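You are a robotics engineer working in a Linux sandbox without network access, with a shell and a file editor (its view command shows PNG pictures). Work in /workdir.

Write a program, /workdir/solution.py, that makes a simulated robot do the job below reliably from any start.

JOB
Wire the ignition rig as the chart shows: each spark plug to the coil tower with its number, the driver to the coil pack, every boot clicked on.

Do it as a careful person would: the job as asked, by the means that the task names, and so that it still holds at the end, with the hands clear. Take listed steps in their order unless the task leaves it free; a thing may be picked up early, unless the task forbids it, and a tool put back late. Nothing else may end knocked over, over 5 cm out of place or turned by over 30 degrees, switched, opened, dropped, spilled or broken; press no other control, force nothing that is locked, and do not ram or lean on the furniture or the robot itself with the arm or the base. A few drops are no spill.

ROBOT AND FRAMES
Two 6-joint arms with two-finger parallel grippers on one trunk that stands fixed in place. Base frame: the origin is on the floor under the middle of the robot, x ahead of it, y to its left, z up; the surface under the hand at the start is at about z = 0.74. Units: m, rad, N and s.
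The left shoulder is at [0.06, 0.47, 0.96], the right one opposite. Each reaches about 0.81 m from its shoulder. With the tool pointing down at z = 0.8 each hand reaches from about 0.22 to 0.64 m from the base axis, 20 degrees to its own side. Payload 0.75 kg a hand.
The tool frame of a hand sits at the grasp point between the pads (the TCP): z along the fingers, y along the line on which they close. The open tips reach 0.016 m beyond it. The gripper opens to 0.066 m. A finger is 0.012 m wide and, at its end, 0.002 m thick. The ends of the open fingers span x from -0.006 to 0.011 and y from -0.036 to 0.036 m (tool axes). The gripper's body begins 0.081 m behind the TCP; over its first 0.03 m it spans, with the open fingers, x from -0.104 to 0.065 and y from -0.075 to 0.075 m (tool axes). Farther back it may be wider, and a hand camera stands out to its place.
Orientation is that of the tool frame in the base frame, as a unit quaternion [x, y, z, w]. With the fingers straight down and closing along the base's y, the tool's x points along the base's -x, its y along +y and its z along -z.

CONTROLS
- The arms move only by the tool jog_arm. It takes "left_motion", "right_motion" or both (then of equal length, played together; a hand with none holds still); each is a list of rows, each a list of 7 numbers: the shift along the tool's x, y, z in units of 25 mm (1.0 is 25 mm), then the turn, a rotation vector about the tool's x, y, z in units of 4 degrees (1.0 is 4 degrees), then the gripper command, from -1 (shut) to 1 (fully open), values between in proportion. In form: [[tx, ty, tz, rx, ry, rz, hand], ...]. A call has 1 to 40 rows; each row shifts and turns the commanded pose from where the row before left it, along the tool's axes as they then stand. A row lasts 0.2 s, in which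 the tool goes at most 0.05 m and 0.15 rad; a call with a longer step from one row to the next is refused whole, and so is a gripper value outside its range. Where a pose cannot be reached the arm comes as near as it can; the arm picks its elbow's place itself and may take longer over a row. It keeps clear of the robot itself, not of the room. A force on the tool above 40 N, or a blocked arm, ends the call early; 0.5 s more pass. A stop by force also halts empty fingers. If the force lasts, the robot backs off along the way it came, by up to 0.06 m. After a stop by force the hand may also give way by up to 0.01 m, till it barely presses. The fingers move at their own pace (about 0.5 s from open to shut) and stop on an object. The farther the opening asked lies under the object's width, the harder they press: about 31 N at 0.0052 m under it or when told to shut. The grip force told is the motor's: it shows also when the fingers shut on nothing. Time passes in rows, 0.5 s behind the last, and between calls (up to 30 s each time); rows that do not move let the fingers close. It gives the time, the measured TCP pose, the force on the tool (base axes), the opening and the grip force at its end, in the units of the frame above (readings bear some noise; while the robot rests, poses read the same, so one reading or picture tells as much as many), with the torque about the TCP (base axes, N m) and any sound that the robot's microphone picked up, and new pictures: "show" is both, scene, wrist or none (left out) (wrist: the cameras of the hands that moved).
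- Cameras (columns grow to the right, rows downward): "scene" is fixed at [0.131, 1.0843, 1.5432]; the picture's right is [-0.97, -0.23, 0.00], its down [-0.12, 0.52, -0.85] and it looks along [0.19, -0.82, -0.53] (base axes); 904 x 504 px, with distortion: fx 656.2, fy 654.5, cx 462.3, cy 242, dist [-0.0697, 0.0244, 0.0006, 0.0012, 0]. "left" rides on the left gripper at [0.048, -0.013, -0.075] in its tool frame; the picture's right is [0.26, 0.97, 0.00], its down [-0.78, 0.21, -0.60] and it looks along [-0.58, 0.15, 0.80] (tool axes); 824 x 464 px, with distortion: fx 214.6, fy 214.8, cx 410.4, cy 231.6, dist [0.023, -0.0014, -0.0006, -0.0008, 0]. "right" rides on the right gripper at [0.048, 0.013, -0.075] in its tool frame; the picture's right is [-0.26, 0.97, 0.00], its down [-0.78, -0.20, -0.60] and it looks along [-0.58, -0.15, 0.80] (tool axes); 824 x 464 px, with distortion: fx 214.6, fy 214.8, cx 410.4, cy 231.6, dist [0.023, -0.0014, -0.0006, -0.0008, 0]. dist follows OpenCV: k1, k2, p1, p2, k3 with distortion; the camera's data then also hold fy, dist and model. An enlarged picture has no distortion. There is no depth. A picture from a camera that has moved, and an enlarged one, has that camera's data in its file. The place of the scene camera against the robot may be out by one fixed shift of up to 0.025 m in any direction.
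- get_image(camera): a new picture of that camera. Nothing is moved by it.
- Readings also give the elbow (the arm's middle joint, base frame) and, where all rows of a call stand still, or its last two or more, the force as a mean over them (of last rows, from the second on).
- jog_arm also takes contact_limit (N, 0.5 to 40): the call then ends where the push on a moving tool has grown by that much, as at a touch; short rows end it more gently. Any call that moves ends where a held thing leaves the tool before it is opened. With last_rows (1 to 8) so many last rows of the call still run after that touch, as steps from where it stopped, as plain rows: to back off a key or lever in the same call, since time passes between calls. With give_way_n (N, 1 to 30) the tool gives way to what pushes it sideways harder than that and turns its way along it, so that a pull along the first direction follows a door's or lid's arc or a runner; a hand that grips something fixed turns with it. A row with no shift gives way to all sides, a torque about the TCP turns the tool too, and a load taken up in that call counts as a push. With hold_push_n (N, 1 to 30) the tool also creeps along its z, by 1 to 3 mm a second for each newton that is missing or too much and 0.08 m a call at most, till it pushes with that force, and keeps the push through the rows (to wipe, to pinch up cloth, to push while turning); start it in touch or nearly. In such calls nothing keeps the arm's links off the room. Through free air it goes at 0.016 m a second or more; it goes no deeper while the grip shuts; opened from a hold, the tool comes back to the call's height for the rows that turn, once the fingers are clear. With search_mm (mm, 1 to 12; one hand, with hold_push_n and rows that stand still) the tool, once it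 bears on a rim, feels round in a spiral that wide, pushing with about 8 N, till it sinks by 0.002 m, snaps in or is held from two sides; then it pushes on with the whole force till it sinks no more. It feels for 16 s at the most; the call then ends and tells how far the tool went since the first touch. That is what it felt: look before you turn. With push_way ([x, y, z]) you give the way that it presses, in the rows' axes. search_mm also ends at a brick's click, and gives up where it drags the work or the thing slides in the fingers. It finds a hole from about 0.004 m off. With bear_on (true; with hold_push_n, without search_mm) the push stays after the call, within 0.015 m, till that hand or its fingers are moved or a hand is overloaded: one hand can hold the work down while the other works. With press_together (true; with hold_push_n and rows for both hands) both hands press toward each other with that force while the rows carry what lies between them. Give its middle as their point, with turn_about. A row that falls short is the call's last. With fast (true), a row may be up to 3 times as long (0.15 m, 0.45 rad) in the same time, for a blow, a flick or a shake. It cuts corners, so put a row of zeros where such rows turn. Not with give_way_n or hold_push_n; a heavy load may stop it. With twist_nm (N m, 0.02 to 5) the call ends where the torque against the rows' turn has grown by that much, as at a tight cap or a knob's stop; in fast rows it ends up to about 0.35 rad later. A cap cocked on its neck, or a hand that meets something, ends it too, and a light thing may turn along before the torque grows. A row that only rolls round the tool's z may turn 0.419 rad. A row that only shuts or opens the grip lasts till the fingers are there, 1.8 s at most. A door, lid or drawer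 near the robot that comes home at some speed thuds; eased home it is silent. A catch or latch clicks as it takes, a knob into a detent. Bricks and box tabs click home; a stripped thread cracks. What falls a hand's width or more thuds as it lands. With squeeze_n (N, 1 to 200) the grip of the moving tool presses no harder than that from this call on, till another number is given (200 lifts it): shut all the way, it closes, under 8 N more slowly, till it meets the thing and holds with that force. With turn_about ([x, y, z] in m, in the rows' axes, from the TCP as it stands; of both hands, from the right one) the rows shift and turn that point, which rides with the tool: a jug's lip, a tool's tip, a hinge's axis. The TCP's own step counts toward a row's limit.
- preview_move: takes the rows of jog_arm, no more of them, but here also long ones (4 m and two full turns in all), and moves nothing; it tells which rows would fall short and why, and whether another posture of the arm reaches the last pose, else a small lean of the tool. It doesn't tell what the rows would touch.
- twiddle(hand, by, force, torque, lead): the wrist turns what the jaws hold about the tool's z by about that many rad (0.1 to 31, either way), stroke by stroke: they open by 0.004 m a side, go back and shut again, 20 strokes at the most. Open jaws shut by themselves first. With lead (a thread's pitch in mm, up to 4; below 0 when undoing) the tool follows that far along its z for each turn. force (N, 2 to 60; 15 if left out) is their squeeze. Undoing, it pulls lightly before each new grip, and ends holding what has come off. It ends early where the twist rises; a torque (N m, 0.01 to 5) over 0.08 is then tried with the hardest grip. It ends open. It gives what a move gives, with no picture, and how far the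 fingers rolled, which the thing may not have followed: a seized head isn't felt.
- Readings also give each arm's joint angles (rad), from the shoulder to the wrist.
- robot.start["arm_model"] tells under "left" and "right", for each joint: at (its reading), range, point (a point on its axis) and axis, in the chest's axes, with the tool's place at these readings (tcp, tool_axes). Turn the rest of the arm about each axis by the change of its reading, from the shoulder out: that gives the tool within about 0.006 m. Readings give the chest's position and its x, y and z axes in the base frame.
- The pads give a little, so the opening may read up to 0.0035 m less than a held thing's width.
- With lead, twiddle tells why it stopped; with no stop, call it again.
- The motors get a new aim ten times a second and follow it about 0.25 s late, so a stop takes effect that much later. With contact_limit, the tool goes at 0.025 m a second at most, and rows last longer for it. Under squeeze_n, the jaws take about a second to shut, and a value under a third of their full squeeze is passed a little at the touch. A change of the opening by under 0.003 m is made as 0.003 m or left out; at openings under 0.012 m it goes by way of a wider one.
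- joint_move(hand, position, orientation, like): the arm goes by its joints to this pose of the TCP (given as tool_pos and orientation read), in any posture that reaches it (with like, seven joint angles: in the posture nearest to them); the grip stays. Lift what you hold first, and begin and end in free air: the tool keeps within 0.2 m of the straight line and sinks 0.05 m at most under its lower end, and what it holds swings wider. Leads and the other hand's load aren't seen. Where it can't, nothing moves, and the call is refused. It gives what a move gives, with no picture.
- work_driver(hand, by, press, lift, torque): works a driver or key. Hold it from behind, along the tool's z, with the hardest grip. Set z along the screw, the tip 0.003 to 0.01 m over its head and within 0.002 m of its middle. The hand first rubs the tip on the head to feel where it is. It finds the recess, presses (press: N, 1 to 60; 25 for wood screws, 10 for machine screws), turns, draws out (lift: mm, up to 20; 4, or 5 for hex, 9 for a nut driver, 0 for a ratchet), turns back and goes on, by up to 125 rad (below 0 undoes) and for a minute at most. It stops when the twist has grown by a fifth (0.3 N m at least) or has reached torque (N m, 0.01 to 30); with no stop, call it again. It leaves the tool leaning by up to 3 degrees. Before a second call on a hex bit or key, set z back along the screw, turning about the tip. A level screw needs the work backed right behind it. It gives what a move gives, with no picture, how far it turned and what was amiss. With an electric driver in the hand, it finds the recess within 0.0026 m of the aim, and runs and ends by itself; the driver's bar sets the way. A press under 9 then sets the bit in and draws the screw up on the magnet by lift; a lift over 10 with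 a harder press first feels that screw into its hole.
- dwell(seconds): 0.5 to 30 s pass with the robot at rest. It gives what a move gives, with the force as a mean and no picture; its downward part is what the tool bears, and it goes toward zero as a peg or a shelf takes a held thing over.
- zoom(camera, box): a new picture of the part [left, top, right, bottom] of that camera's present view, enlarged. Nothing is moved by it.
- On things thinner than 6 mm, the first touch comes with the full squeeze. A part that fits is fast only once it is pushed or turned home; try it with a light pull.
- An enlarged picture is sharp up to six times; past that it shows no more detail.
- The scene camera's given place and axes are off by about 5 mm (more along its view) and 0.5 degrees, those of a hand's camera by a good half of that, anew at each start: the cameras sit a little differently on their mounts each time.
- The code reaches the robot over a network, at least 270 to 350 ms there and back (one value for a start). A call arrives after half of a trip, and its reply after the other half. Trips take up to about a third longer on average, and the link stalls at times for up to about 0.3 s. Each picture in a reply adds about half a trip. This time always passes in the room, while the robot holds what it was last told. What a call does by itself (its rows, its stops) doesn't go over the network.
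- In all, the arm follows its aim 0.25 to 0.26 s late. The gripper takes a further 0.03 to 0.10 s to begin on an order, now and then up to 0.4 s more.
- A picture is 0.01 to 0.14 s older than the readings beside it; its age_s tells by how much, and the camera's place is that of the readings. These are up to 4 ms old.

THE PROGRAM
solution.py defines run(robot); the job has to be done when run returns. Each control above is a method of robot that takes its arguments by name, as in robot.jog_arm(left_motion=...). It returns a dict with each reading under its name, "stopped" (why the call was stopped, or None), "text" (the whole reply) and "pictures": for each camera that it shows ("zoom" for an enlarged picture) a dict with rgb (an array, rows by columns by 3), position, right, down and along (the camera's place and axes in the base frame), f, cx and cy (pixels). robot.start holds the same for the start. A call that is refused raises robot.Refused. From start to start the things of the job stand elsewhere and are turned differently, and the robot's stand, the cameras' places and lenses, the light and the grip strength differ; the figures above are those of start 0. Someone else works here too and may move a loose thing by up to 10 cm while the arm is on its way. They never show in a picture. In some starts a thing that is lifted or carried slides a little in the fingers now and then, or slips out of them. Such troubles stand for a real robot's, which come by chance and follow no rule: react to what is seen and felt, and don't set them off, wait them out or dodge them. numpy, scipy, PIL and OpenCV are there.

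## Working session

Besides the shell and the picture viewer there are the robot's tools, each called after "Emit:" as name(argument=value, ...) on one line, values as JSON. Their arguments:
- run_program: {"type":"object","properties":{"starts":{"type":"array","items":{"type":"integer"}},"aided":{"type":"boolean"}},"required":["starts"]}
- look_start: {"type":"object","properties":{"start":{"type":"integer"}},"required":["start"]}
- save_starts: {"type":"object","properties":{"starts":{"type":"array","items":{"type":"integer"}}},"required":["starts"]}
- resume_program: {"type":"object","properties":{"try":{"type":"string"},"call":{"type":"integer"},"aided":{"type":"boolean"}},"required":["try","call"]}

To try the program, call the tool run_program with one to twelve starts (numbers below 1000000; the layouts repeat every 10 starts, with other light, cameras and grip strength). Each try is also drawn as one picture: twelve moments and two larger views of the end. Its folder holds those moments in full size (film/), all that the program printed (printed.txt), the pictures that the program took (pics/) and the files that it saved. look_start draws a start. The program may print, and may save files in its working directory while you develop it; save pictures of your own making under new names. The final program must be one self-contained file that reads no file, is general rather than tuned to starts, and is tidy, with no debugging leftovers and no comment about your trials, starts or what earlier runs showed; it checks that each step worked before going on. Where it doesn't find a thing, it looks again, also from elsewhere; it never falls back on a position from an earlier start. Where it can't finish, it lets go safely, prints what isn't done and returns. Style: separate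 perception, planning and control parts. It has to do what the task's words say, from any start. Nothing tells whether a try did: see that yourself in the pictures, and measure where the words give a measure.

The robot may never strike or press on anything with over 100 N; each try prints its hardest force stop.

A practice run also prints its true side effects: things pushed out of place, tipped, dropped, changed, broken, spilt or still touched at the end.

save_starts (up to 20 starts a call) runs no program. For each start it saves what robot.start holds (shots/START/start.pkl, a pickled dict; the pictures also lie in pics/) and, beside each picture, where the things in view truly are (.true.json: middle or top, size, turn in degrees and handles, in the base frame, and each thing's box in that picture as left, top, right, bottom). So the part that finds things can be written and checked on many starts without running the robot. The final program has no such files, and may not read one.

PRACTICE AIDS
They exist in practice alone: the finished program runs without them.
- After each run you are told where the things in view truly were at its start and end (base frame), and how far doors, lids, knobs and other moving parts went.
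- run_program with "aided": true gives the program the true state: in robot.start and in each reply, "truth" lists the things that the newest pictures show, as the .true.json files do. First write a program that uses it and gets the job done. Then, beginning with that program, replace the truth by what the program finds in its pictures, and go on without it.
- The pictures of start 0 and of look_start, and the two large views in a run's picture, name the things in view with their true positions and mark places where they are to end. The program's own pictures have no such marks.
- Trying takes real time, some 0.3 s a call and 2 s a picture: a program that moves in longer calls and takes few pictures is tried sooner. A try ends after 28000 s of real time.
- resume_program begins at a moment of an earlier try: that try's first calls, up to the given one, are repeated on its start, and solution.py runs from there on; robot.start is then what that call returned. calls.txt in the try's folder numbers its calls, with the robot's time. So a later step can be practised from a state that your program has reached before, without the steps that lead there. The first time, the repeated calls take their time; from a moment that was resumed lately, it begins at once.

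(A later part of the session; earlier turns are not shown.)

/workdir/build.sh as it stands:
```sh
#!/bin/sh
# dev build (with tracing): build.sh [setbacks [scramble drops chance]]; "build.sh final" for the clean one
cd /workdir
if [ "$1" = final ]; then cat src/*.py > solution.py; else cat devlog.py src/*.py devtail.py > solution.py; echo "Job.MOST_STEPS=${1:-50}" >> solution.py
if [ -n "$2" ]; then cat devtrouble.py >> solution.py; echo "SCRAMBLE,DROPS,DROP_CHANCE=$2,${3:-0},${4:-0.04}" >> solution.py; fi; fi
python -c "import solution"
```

```bash
cd /workdir && ./build.sh final && python - <<'E'
import ast,re,collections,tokenize,io
s=open('solution.py').read(); t=ast.parse(s)
print('lines',s.count('\n'),'long',[i+1 for i,l in enumerate(s.splitlines()) if len(l)>120],'trailing',[i+1 for i,l in enumerate(s.splitlines()) if l!=l.rstrip()])
loads=collections.Counter()
for n in ast.walk(t):
    if isinstance(n,ast.Name) and isinstance(n.ctx,ast.Load): loads[n.id]+=1
    if isinstance(n,ast.Attribute) and isinstance(n.ctx,ast.Load): loads[n.attr]+=1
defs=set()
for n in ast.walk(t):
    if isinstance(n,(ast.FunctionDef,ast.ClassDef)): defs.add(n.name)
    if isinstance(n,ast.Name) and isinstance(n.ctx,ast.Store): defs.add(n.id)
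    if isinstance(n,ast.Attribute) and isinstance(n.ctx,ast.Store): defs.add(n.attr)
    if isinstance(n,ast.alias): defs.add(n.asname or n.name)
print('unused',sorted(d for d in defs if not loads[d]))
for f in ast.walk(t):
    if isinstance(f,ast.FunctionDef):
        ld={n.id for n in ast.walk(f) if isinstance(n,ast.Name) and isinstance(n.ctx,ast.Load)}
        st={n.id for n in ast.walk(f) if isinstance(n,ast.Name) and isinstance(n.ctx,ast.Store)}|{a.arg for a in f.args.args}
        if st-ld-{'_','self'}: print(f.name,st-ld-{'_','self'})
for tok in tokenize.generate_tokens(io.StringIO(s).readline):
    if tok.type in(tokenize.COMMENT,tokenize.STRING) and re.search(r'\b(start|starts|trial|run|runs|layout|earlier|debug|truth|TODO)\b',tok.string): print(tok.start[0],tok.string[:110])
print(re.findall(r'.*(?:open\(|print\(|pickle|imwrite).*',s))
E
grep -n "^# [A-Z]" solution.py | cut -c1-90; sed -n '1,/^def survey/p' src/n_looking.py
```

```text
lines 2269 long [] trailing []
unused ['_', '__call__', '__init__', '__matmul__']
784 """The bright crests of the blue wires as sets of points. A crest breaks where it runs under another."""
794 """These crests, with those that run along the same wire in different pictures made one."""
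843 """A wire that runs over the front edge, given as a boot that would follow on from it; or None."""
1199 """For each boot: -1 if its wire runs under a loose lead, else 1 if it lies on one, else 0."""
['                print(f"Setback: {failure}.")', '        print("The rig is wired: all ten boots clicked on and were seen to sit home.")', '        print(f"Stopped because {failure}. Not done: {\', \'.join(job.undone())}.")']
24:# Geometry
172:# Shapes of the parts
174:# The rig's frame has its origin at the tip of the leftmost coil tower, x along the po
322:# Perception: fitting known shapes to a picture
507:# Perception: where the rig, the hands and the cameras truly are
649:# Perception: boots
867:# Perception: the numbers on plugs and towers
918:# Planning
1274:# Control: arms and cameras
1517:# Control: looking round
1604:# Control: taking, laying down and seating a boot
1895:# Control: the job


# ======================================================================================
# Control: looking round
# ======================================================================================

START_BENCH_Z = 0.74


def find_rig(link, calibration, arms, cameras):
    """Find the rig roughly, with the scene camera or else with a hand's."""
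    for x, y, z in ((0.34, 0.58, 0.92), (0.36, 0.25, 1.12), (0.30, 0.45, 1.05), (0.42, 0.15, 1.05)):
        calibration.begin(Frame())
        move_together({arm: [Frame(DOWN, (0.36, 0.35 * arm.side, 1.02)), Frame(DOWN, (x, y * arm.side, z))]
                       for arm in arms.values()})
        for name in ("scene", "left"):
            rough = rough_rig_frame(View(link.call("get_image", camera=name)["pictures"][name]), START_BENCH_Z)
            if rough is not None:
                calibration.begin(rough)
                if cameras.sight_rig(name, TIPS, 0.06) is not None:
                    return
    raise StepFailed("the rig was not found")


def sight_from(arm, cameras, station, points):
    """Sight the rig from a station; how far the hand proves to be out, or None if that failed."""
    try:
        arm.move(arm.nearest(station), rest=1)
    except StepFailed:
        return None
    view = cameras.sight_rig(arm.hand, points)
    error, arm.trim = norm(arm.trim[:3]), np.zeros(6)
    return None if view is None else error


def calibrate(arm, cameras):
    """Sight the rig from several sides till the hand is where it is reckoned to be."""
    side, middle = arm.side, 0.01 + 0.12 * arm.side
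    stations = [((-0.07, 0.0, 0.22), (0, 0, 0)), ((-0.06, -0.06, 0.12), (30, 0, -20)),
                ((-0.06, 0.12, 0.12), (20, -35, 0)), ((-0.03, 0.06, 0.14), (0, 70, 0)),
                ((-0.05, 0.10, 0.09), (28, 0, 0))]
    arm.move(resting(side, 0.22))
    for turn, ((x, y, z), (pitch, yaw, roll)) in enumerate(stations * 3):
        place = np.array([x, middle + y * side, z]) + turn // len(stations) * np.array([-0.01, 0.03 * side, 0.02])
        span = (place[2] + 0.04) * Y
        error = sight_from(arm, cameras, Frame(leaning(pitch, yaw * side, roll * side), place),
                           place[1] * Y + [span, -span, (0.05, 0, 0.04), (0.03, 0, BENCH_Z)])
        if error is not None and error < 0.002 and arm.calibration.sightings_by(arm.hand) >= len(stations):
            return arm.move(resting(side))
    raise StepFailed(f"the {arm.hand} hand's camera did not make out the rig")


def read_numbers(arms, cameras):
    """Which tower belongs to which plug."""
    for height, aside in ((0.07, 0.02), (0.10, 0.05), (0.06, -0.02), (0.08, 0.0)):
        if cameras.labels.tower_of_plug():
            break
        if len(cameras.labels.missing()) < 2:
            cameras.labels = Labels()
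        for arm, posts in ((arms["left"], PLUGS), (arms["right"], TOWERS)):
            for post in posts:
                if post in cameras.labels.missing():
                    place = TIPS[post] + (-0.03, aside * arm.side, height)
                    sight_from(arm, cameras, Frame(leaning(25, 0, -10 * arm.side), place), around_post(post))
            arm.move(resting(arm.side))
    if not cameras.labels.tower_of_plug():
        raise StepFailed("the numbers on the rig were not read")
    return cameras.labels.tower_of_plug()


def survey(arms, cameras, shift=0.0):
```

Emit:
run_program(starts=[150,151,152,153,154,155,156,157,158,159])

```text
start 150: the program ran to its end; ended at 939 s after 660 calls; force stops 0; side effects: none; picture: runs/026_start150/film.png
truly, at the start (base frame, m): blue lead middle [0.249, -0.032, 0.745]; blue lead boot middle [0.27, 0.241, 0.749], turned -4.0 degrees; blue lead boot middle [0.228, -0.304, 0.749], turned 175.0 degrees; blue lead middle [0.386, -0.098, 0.745]; blue lead boot middle [0.432, 0.171, 0.75], turned 176.0 degrees; blue lead boot middle [0.351, -0.369, 0.749], turned -6.0 degrees; blue lead middle [0.372, 0.072, 0.745]; blue lead boot middle [0.391, 0.344, 0.749], turned -4.0 degrees; blue lead boot middle [0.353, -0.201, 0.749], turned 176.0 degrees; blue lead middle [0.426, 0.074, 0.745]; blue lead boot middle [0.435, 0.348, 0.749], turned -2.0 degrees; blue lead boot middle [0.413, -0.199, 0.749], turned 171.0 degrees; yellow lead middle [0.445, -0.148, 0.746]; yellow lead boot middle [0.442, 0.015, 0.751], turned -179.0 degrees; yellow lead boot middle [0.45, -0.311, 0.751], turned -179.0 degrees
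truly, at the end (base frame, m): blue lead middle [0.365, 0.146, 0.776]; blue lead boot middle [0.487, 0.3, 0.792], turned 86.0 degrees; blue lead boot middle [0.487, -0.01, 0.792], turned -92.0 degrees; blue lead middle [0.348, 0.017, 0.766]; blue lead boot middle [0.487, 0.09, 0.792], turned -90.0 degrees; blue lead boot middle [0.487, -0.052, 0.792], turned -91.0 degrees; blue lead middle [0.378, 0.045, 0.779]; blue lead boot middle [0.487, 0.229, 0.792], turned 103.0 degrees; blue lead boot middle [0.487, -0.136, 0.792], turned -91.0 degrees; blue lead middle [0.36, 0.033, 0.765]; blue lead boot middle [0.487, 0.16, 0.792], turned 113.0 degrees; blue lead boot middle [0.487, -0.094, 0.792], turned -118.0 degrees; yellow lead middle [0.403, -0.25, 0.781]; yellow lead boot middle [0.487, -0.184, 0.792], turned -87.0 degrees; yellow lead boot middle [0.487, -0.31, 0.792], turned -100.0 degrees
Setback: the boot slipped in the left hand.
The rig is wired: all ten boots clicked on and were seen to sit home.

start 151: the program ran to its end; ended at 883 s after 641 calls; force stops 1, the hardest at 40 N; side effects: none; picture: runs/026_start151/film.png
truly, at the start (base frame, m): blue lead middle [0.27, 0.099, 0.745]; blue lead boot middle [0.282, 0.372, 0.749], turned -2.0 degrees; blue lead boot middle [0.258, -0.173, 0.749], turned 177.0 degrees; blue lead middle [0.302, -0.012, 0.745]; blue lead boot middle [0.327, 0.26, 0.749], turned -6.0 degrees; blue lead boot middle [0.276, -0.284, 0.749], turned 175.0 degrees; blue lead middle [0.378, 0.135, 0.745]; blue lead boot middle [0.414, 0.406, 0.749], turned -10.0 degrees; blue lead boot middle [0.353, -0.137, 0.749], turned 173.0 degrees; blue lead middle [0.394, -0.022, 0.745]; blue lead boot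 middle [0.436, 0.247, 0.749], turned -12.0 degrees; blue lead boot middle [0.369, -0.294, 0.749], turned 175.0 degrees; yellow lead middle [0.467, -0.155, 0.746]; yellow lead boot middle [0.464, 0.008, 0.751], turned -179.0 degrees; yellow lead boot middle [0.47, -0.318, 0.751], turned -179.0 degrees
truly, at the end (base frame, m): blue lead middle [0.365, 0.196, 0.776]; blue lead boot middle [0.487, 0.35, 0.792], turned 91.0 degrees; blue lead boot middle [0.486, 0.04, 0.791], turned -93.0 degrees; blue lead middle [0.357, 0.083, 0.768]; blue lead boot middle [0.487, 0.21, 0.792], turned 87.0 degrees; blue lead boot middle [0.487, -0.044, 0.792], turned -93.0 degrees; blue lead middle [0.378, 0.096, 0.777]; blue lead boot middle [0.486, 0.28, 0.792], turned 85.0 degrees; blue lead boot middle [0.487, -0.086, 0.792], turned -100.0 degrees; blue lead middle [0.352, 0.07, 0.763]; blue lead boot middle [0.487, 0.14, 0.792], turned 77.0 degrees; blue lead boot middle [0.487, -0.002, 0.791], turned -98.0 degrees; yellow lead middle [0.402, -0.2, 0.781]; yellow lead boot middle [0.487, -0.134, 0.792], turned -84.0 degrees; yellow lead boot middle [0.486, -0.26, 0.792], turned -96.0 degrees
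The rig is wired: all ten boots clicked on and were seen to sit home.

start 152: the program ran to its end; ended at 892 s after 619 calls; force stops 0; side effects: none; picture: runs/026_start152/film.png
truly, at the start (base frame, m): blue lead middle [0.265, -0.033, 0.745]; blue lead boot middle [0.264, 0.24, 0.749], turned 0.0 degrees; blue lead boot middle [0.267, -0.306, 0.749], turned 180.0 degrees; blue lead middle [0.314, 0.089, 0.745]; blue lead boot middle [0.319, 0.362, 0.749], turned -1.0 degrees; blue lead boot middle [0.308, -0.184, 0.749], turned 179.0 degrees; blue lead middle [0.347, 0.017, 0.745]; blue lead boot middle [0.347, 0.289, 0.749], turned 0.0 degrees; blue lead boot middle [0.347, -0.257, 0.749], turned -180.0 degrees; blue lead middle [0.466, 0.099, 0.745]; blue lead boot middle [0.467, 0.372, 0.749], turned 0.0 degrees; blue lead boot middle [0.466, -0.174, 0.749], turned 180.0 degrees; yellow lead middle [0.438, -0.143, 0.746]; yellow lead boot middle [0.442, 0.019, 0.751], turned 179.0 degrees; yellow lead boot middle [0.434, -0.307, 0.751], turned 179.0 degrees
truly, at the end (base frame, m): blue lead middle [0.377, 0.049, 0.779]; blue lead boot middle [0.486, 0.23, 0.792], turned 86.0 degrees; blue lead boot middle [0.487, -0.136, 0.791], turned -100.0 degrees; blue lead middle [0.357, 0.036, 0.768]; blue lead boot middle [0.487, 0.16, 0.792], turned 77.0 degrees; blue lead boot middle [0.487, -0.094, 0.792], turned -168.0 degrees; blue lead middle [0.365, 0.146, 0.775]; blue lead boot middle [0.486, 0.3, 0.792], turned 84.0 degrees; blue lead boot middle [0.487, -0.01, 0.792], turned -162.0 degrees; blue lead middle [0.353, 0.016, 0.765]; blue lead boot middle [0.487, 0.09, 0.792], turned 86.0 degrees; blue lead boot middle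 [0.487, -0.052, 0.792], turned 95.0 degrees; yellow lead middle [0.402, -0.246, 0.793]; yellow lead boot middle [0.487, -0.184, 0.792], turned -93.0 degrees; yellow lead boot middle [0.487, -0.31, 0.792], turned -63.0 degrees
The rig is wired: all ten boots clicked on and were seen to sit home.

start 153: the program ran to its end; ended at 901 s after 634 calls; force stops 0; side effects: none; picture: runs/026_start153/film.png
truly, at the start (base frame, m): blue lead middle [0.384, -0.051, 0.745]; blue lead boot middle [0.418, 0.221, 0.749], turned -6.0 degrees; blue lead boot middle [0.353, -0.322, 0.749], turned 173.0 degrees; blue lead middle [0.287, -0.001, 0.745]; blue lead boot middle [0.307, 0.271, 0.749], turned -5.0 degrees; blue lead boot middle [0.265, -0.273, 0.749], turned 176.0 degrees; blue lead middle [0.331, 0.103, 0.745]; blue lead boot middle [0.318, 0.375, 0.749], turned 6.0 degrees; blue lead boot middle [0.314, -0.169, 0.749], turned 172.0 degrees; blue lead middle [0.415, 0.037, 0.745]; blue lead boot middle [0.443, 0.308, 0.749], turned -6.0 degrees; blue lead boot middle [0.386, -0.234, 0.749], turned 173.0 degrees; yellow lead middle [0.455, -0.047, 0.746]; yellow lead boot middle [0.432, 0.114, 0.751], turned -173.0 degrees; yellow lead boot middle [0.478, -0.209, 0.751], turned -172.0 degrees
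truly, at the end (base frame, m): blue lead middle [0.351, 0.069, 0.764]; blue lead boot middle [0.487, 0.14, 0.792], turned 83.0 degrees; blue lead boot middle [0.487, -0.002, 0.792], turned -94.0 degrees; blue lead middle [0.377, 0.097, 0.777]; blue lead boot middle [0.486, 0.279, 0.792], turned 90.0 degrees; blue lead boot middle [0.487, -0.086, 0.792], turned 161.0 degrees; blue lead middle [0.365, 0.196, 0.775]; blue lead boot middle [0.487, 0.35, 0.792], turned 87.0 degrees; blue lead boot middle [0.487, 0.039, 0.792], turned -91.0 degrees; blue lead middle [0.358, 0.082, 0.769]; blue lead boot middle [0.487, 0.21, 0.792], turned 97.0 degrees; blue lead boot middle [0.487, -0.044, 0.792], turned -102.0 degrees; yellow lead middle [0.403, -0.199, 0.781]; yellow lead boot middle [0.486, -0.26, 0.792], turned -92.0 degrees
The rig is wired: all ten boots clicked on and were seen to sit home.

start 154: the program ran to its end; ended at 994 s after 704 calls; force stops 0; side effects: none; picture: runs/026_start154/film.png
truly, at the start (base frame, m): blue lead middle [0.313, -0.002, 0.745]; blue lead boot middle [0.31, 0.272, 0.749], turned 1.0 degrees; blue lead boot middle [0.316, -0.274, 0.749], turned -180.0 degrees; blue lead middle [0.371, 0.026, 0.745]; blue lead boot middle [0.346, 0.298, 0.749], turned 5.0 degrees; blue lead boot middle [0.394, -0.246, 0.749], turned -175.0 degrees; blue lead middle [0.461, 0.2, 0.745]; blue lead boot middle [0.392, 0.464, 0.749], turned 15.0 degrees; blue lead boot middle [0.53, -0.064, 0.749], turned 15.0 degrees; blue lead middle [0.464, -0.08, 0.745]; blue lead boot middle [0.44, 0.192, 0.749], turned 5.0 degrees; blue lead boot middle [0.489, -0.352, 0.749], turned -175.0 degrees; yellow lead middle [0.54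, -0.068, 0.752]; yellow lead boot middle [0.547, 0.095, 0.751], turned 172.0 degrees; yellow lead boot middle [0.549, -0.23, 0.751], turned 8.0 degrees
truly, at the end (base frame, m): blue lead middle [0.415, 0.196, 0.774]; blue lead boot middle [0.536, 0.35, 0.791], turned 84.0 degrees; blue lead boot middle [0.537, 0.04, 0.792], turned -90.0 degrees; blue lead middle [0.428, 0.098, 0.777]; blue lead boot middle [0.537, 0.28, 0.792], turned 88.0 degrees; blue lead boot middle [0.537, -0.086, 0.792], turned -91.0 degrees; blue lead middle [0.408, 0.086, 0.769]; blue lead boot middle [0.537, 0.21, 0.792], turned 85.0 degrees; blue lead boot middle [0.537, -0.044, 0.792], turned -95.0 degrees; blue lead middle [0.402, 0.069, 0.764]; blue lead boot middle [0.536, 0.141, 0.792], turned 131.0 degrees; blue lead boot middle [0.536, -0.003, 0.791], turned -94.0 degrees; yellow lead middle [0.452, -0.199, 0.792]; yellow lead boot middle [0.537, -0.134, 0.792], turned 90.0 degrees; yellow lead boot middle [0.537, -0.26, 0.792], turned 91.0 degrees
The rig is wired: all ten boots clicked on and were seen to sit home.

start 155: the program ran to its end; ended at 822 s after 629 calls; force stops 0; side effects: none; picture: runs/026_start155/film.png
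truly, at the start (base frame, m): blue lead middle [0.264, 0.061, 0.745]; blue lead boot middle [0.276, 0.334, 0.749], turned -2.0 degrees; blue lead boot middle [0.252, -0.211, 0.749], turned 170.0 degrees; blue lead middle [0.307, -0.05, 0.745]; blue lead boot middle [0.297, 0.223, 0.749], turned 2.0 degrees; blue lead boot middle [0.315, -0.323, 0.749], turned -178.0 degrees; blue lead middle [0.381, 0.111, 0.747]; blue lead boot middle [0.45, 0.373, 0.749], turned -2.0 degrees; blue lead boot middle [0.261, -0.132, 0.757], turned 65.0 degrees; blue lead middle [0.351, 0.044, 0.745]; blue lead boot middle [0.332, 0.315, 0.749], turned 0.0 degrees; blue lead boot middle [0.419, -0.218, 0.749], turned -159.0 degrees; yellow lead middle [0.456, -0.056, 0.746]; yellow lead boot middle [0.451, 0.107, 0.751], turned -179.0 degrees; yellow lead boot middle [0.459, -0.219, 0.751], turned -179.0 degrees
truly, at the end (base frame, m): blue lead middle [0.366, 0.196, 0.774]; blue lead boot middle [0.486, 0.35, 0.791], turned 79.0 degrees; blue lead boot middle [0.487, 0.04, 0.792], turned -91.0 degrees; blue lead middle [0.378, 0.097, 0.778]; blue lead boot middle [0.487, 0.28, 0.792], turned 91.0 degrees; blue lead boot middle [0.487, -0.086, 0.792], turned -100.0 degrees; blue lead middle [0.351, 0.076, 0.764]; blue lead boot middle [0.487, -0.002, 0.792], turned -91.0 degrees; blue lead middle [0.358, 0.084, 0.769]; blue lead boot middle [0.486, 0.21, 0.792], turned 88.0 degrees; blue lead boot middle [0.487, -0.044, 0.792], turned -95.0 degrees; yellow lead middle [0.403, -0.2, 0.782]; yellow lead boot middle [0.487, -0.134, 0.792], turned -106.0 degrees; yellow lead boot middle [0.487, -0.26, 0.792], turned -98.0 degrees
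The rig is wired: all ten boots clicked on and were seen to sit home.

start 156: the program ran to its end; ended at 932 s after 676 calls; force stops 0; side effects: none; picture: runs/026_start156/film.png
truly, at the start (base frame, m): blue lead middle [0.294, 0.009, 0.745]; blue lead boot middle [0.294, 0.283, 0.749], turned 0.0 degrees; blue lead boot middle [0.294, -0.263, 0.749], turned 180.0 degrees; blue lead middle [0.342, -0.071, 0.745]; blue lead boot middle [0.335, 0.202, 0.749], turned 1.0 degrees; blue lead boot middle [0.348, -0.344, 0.749], turned -179.0 degrees; blue lead middle [0.478, -0.038, 0.745]; blue lead boot middle [0.501, 0.234, 0.749], turned -5.0 degrees; blue lead boot middle [0.466, -0.311, 0.749], turned 179.0 degrees; blue lead middle [0.401, 0.049, 0.745]; blue lead boot middle [0.381, 0.321, 0.749], turned 6.0 degrees; blue lead boot middle [0.392, -0.223, 0.749], turned 170.0 degrees; yellow lead middle [0.522, -0.136, 0.746]; yellow lead boot middle [0.522, 0.027, 0.751], turned 180.0 degrees; yellow lead boot middle [0.521, -0.299, 0.751], turned -180.0 degrees
truly, at the end (base frame, m): blue lead middle [0.415, 0.196, 0.775]; blue lead boot middle [0.537, 0.35, 0.792], turned 88.0 degrees; blue lead boot middle [0.536, 0.041, 0.791], turned -100.0 degrees; blue lead middle [0.406, 0.083, 0.769]; blue lead boot middle [0.536, 0.21, 0.792], turned 75.0 degrees; blue lead middle [0.401, 0.074, 0.764]; blue lead boot middle [0.537, 0.14, 0.792], turned 86.0 degrees; blue lead boot middle [0.537, -0.003, 0.792], turned -92.0 degrees; blue lead middle [0.428, 0.098, 0.778]; blue lead boot middle [0.537, 0.28, 0.792], turned 89.0 degrees; blue lead boot middle [0.537, -0.086, 0.792], turned -93.0 degrees; yellow lead middle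 [0.453, -0.199, 0.781]; yellow lead boot middle [0.537, -0.26, 0.792], turned 101.0 degrees
The rig is wired: all ten boots clicked on and were seen to sit home.

start 157: the program ran to its end; ended at 905 s after 641 calls; force stops 0; side effects: none; picture: runs/026_start157/film.png
truly, at the start (base frame, m): blue lead middle [0.299, -0.158, 0.745]; blue lead boot middle [0.29, 0.115, 0.749], turned 2.0 degrees; blue lead boot middle [0.309, -0.431, 0.749], turned -178.0 degrees; blue lead middle [0.373, -0.154, 0.745]; blue lead boot middle [0.374, 0.12, 0.749], turned 0.0 degrees; blue lead boot middle [0.374, -0.427, 0.749], turned -177.0 degrees; blue lead middle [0.442, 0.065, 0.747]; blue lead boot middle [0.438, 0.331, 0.749], turned -11.0 degrees; blue lead boot middle [0.529, -0.188, 0.751], turned -98.0 degrees; blue lead middle [0.47, -0.071, 0.745]; blue lead boot middle [0.465, 0.201, 0.749], turned -4.0 degrees; blue lead boot middle [0.521, -0.337, 0.749], turned -162.0 degrees; yellow lead middle [0.496, -0.099, 0.746]; yellow lead boot middle [0.481, 0.063, 0.751], turned -179.0 degrees; yellow lead boot middle [0.517, -0.261, 0.751], turned -171.0 degrees
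truly, at the end (base frame, m): blue lead middle [0.415, 0.095, 0.774]; blue lead boot middle [0.537, 0.25, 0.792], turned 84.0 degrees; blue lead boot middle [0.537, -0.06, 0.792], turned -152.0 degrees; blue lead middle [0.428, -0.004, 0.777]; blue lead boot middle [0.537, 0.179, 0.792], turned 97.0 degrees; blue lead boot middle [0.537, -0.186, 0.792], turned 160.0 degrees; blue lead middle [0.408, -0.015, 0.768]; blue lead boot middle [0.537, 0.11, 0.792], turned 48.0 degrees; blue lead boot middle [0.537, -0.144, 0.792], turned -102.0 degrees; blue lead middle [0.402, -0.032, 0.763]; blue lead boot middle [0.537, 0.04, 0.792], turned -50.0 degrees; blue lead boot middle [0.537, -0.102, 0.792], turned -103.0 degrees; yellow lead middle [0.452, -0.301, 0.781]; yellow lead boot middle [0.536, -0.234, 0.792], turned -73.0 degrees; yellow lead boot middle [0.536, -0.36, 0.792], turned 94.0 degrees
The rig is wired: all ten boots clicked on and were seen to sit home.

start 158: the program ran to its end; ended at 904 s after 633 calls; force stops 0; side effects: none; picture: runs/026_start158/film.png
truly, at the start (base frame, m): blue lead middle [0.256, 0.061, 0.745]; blue lead boot middle [0.258, 0.335, 0.749], turned 0.0 degrees; blue lead boot middle [0.255, -0.211, 0.749], turned 179.0 degrees; blue lead middle [0.41, -0.194, 0.745]; blue lead boot middle [0.436, 0.078, 0.751], turned -173.0 degrees; blue lead boot middle [0.388, -0.466, 0.749], turned 174.0 degrees; blue lead middle [0.351, 0.005, 0.745]; blue lead boot middle [0.328, 0.277, 0.749], turned 5.0 degrees; blue lead boot middle [0.374, -0.267, 0.749], turned -175.0 degrees; blue lead middle [0.437, 0.003, 0.745]; blue lead boot middle [0.402, 0.273, 0.749], turned 3.0 degrees; blue lead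 boot middle [0.481, -0.266, 0.749], turned -174.0 degrees; yellow lead middle [0.472, -0.133, 0.759]; yellow lead boot middle [0.506, 0.019, 0.802], turned 38.0 degrees; yellow lead boot middle [0.448, -0.292, 0.751], turned 168.0 degrees
truly, at the end (base frame, m): blue lead middle [0.364, 0.093, 0.776]; blue lead boot middle [0.486, 0.25, 0.792], turned -118.0 degrees; blue lead boot middle [0.487, -0.06, 0.792], turned -92.0 degrees; blue lead middle [0.349, -0.033, 0.764]; blue lead boot middle [0.487, 0.04, 0.792], turned 80.0 degrees; blue lead boot middle [0.487, -0.102, 0.792], turned 118.0 degrees; blue lead middle [0.378, -0.004, 0.777]; blue lead boot middle [0.486, 0.179, 0.792], turned 84.0 degrees; blue lead boot middle [0.487, -0.186, 0.792], turned -104.0 degrees; blue lead middle [0.358, -0.019, 0.77]; blue lead boot middle [0.487, 0.11, 0.792], turned -76.0 degrees; blue lead boot middle [0.487, -0.144, 0.792], turned 91.0 degrees; yellow lead middle [0.403, -0.304, 0.78]; yellow lead boot middle [0.487, -0.234, 0.792], turned -89.0 degrees; yellow lead boot middle [0.486, -0.36, 0.792], turned -90.0 degrees
The rig is wired: all ten boots clicked on and were seen to sit home.

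start 159: the program ran to its end; ended at 1015 s after 709 calls; force stops 0; side effects: none; picture: runs/026_start159/film.png
truly, at the start (base frame, m): blue lead middle [0.248, 0.078, 0.745]; blue lead boot middle [0.243, 0.351, 0.749], turned 1.0 degrees; blue lead boot middle [0.254, -0.195, 0.749], turned -179.0 degrees; blue lead middle [0.298, 0.08, 0.745]; blue lead boot middle [0.299, 0.354, 0.749], turned 0.0 degrees; blue lead boot middle [0.297, -0.192, 0.749], turned 180.0 degrees; blue lead middle [0.343, 0.071, 0.745]; blue lead boot middle [0.347, 0.344, 0.749], turned -1.0 degrees; blue lead boot middle [0.339, -0.202, 0.749], turned 179.0 degrees; blue lead middle [0.413, 0.077, 0.745]; blue lead boot middle [0.444, 0.349, 0.749], turned -6.0 degrees; blue lead boot middle [0.383, -0.194, 0.749], turned 173.0 degrees; yellow lead middle [0.473, -0.046, 0.746]; yellow lead boot middle [0.46, 0.116, 0.751], turned -175.0 degrees; yellow lead boot middle [0.486, -0.209, 0.751], turned -175.0 degrees
truly, at the end (base frame, m): blue lead middle [0.365, 0.195, 0.775]; blue lead boot middle [0.487, 0.35, 0.792], turned 79.0 degrees; blue lead boot middle [0.487, 0.04, 0.792], turned -91.0 degrees; blue lead middle [0.377, 0.097, 0.777]; blue lead boot middle [0.486, 0.279, 0.792], turned 86.0 degrees; blue lead boot middle [0.487, -0.086, 0.792], turned -94.0 degrees; blue lead middle [0.358, 0.085, 0.769]; blue lead boot middle [0.486, 0.21, 0.793], turned 104.0 degrees; blue lead boot middle [0.487, -0.044, 0.792], turned -96.0 degrees; blue lead middle [0.352, 0.07, 0.763]; blue lead boot middle [0.486, 0.14, 0.791], turned 67.0 degrees; blue lead boot middle [0.487, -0.002, 0.792], turned -92.0 degrees; yellow lead middle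 [0.403, -0.199, 0.78]; yellow lead boot middle [0.487, -0.134, 0.792], turned -81.0 degrees; yellow lead boot middle [0.487, -0.26, 0.792], turned -97.0 degrees
Setback: the boot slipped in the right hand.
The rig is wired: all ten boots clicked on and were seen to sit home.
```

```bash
cd /workdir; cp solution.py final_backup.txt; ls runs/026_start153; head -3 runs/026_start151/calls.txt | cut -c1-200; for d in runs/026_*; do echo $d $(grep -ci snap $d/calls.txt) $(grep -ciE "thud" $d/calls.txt); done; grep -iE "stop|force" runs/026_start151/calls.txt | cut -c1-220 | head -3; python - <<'E'
import glob,cv2,numpy as np
rows=[]
for s in (153,155,156):
    fs=sorted(glob.glob(f'runs/026_start{s}/pics/*.png')+glob.glob(f'runs/026_start{s}/pics/*.jpg'))
    print(s,len(fs),fs[-1])
    last=fs[-20:]
    ims=[cv2.resize(cv2.imread(last[k]),(400,224),interpolation=cv2.INTER_AREA) for k in (4,12,16)]
    cv2.putText(ims[0],str(s),(5,22),0,.8,(0,0,255),2); rows.append(np.hstack(ims))
cv2.imwrite('view/a.jpg',np.vstack(rows))
E
```

```text
calls.txt
film
film.png
pics
printed.txt
solution.py
1 0.9 s joint_move
2 2.0 s joint_move
3 6.5 s jog_arm
runs/026_start150 0 0
runs/026_start151 0 0
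runs/026_start152 0 0
runs/026_start153 0 0
runs/026_start154 0 0
runs/026_start155 0 0
runs/026_start156 0 0
runs/026_start157 0 0
runs/026_start158 0 0
runs/026_start159 0 0
153 171 runs/026_start153/pics/685_zoom.png
155 166 runs/026_start155/pics/679_zoom.png
156 194 runs/026_start156/pics/727_zoom.png
```

View /workdir/view/a.jpg

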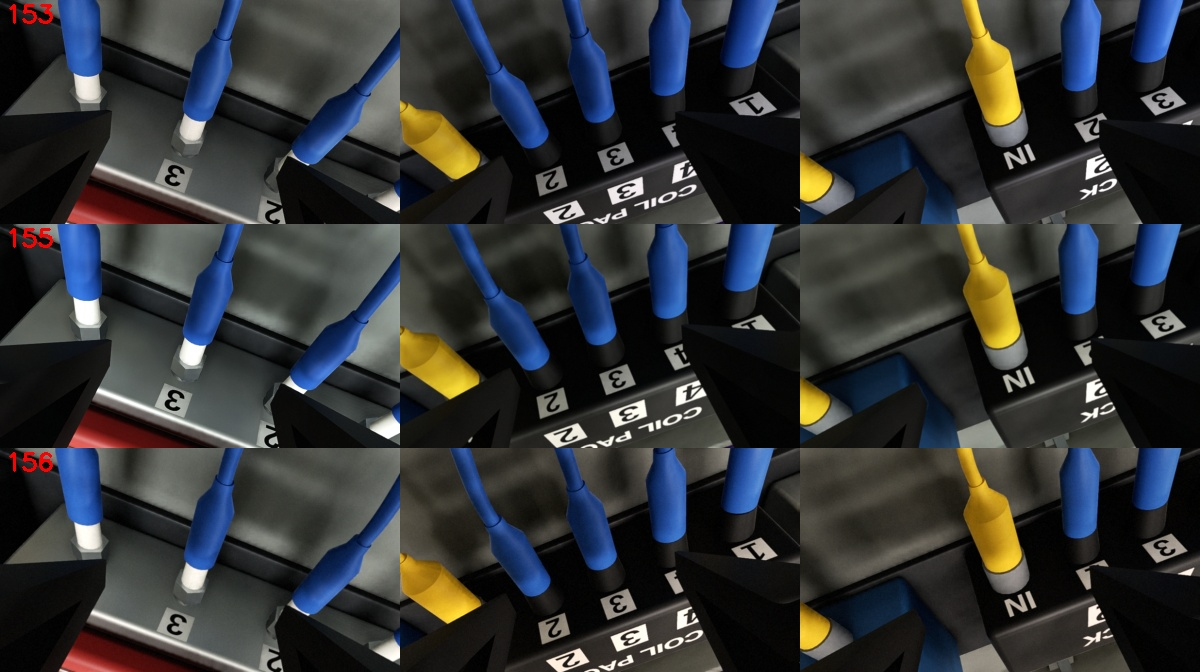

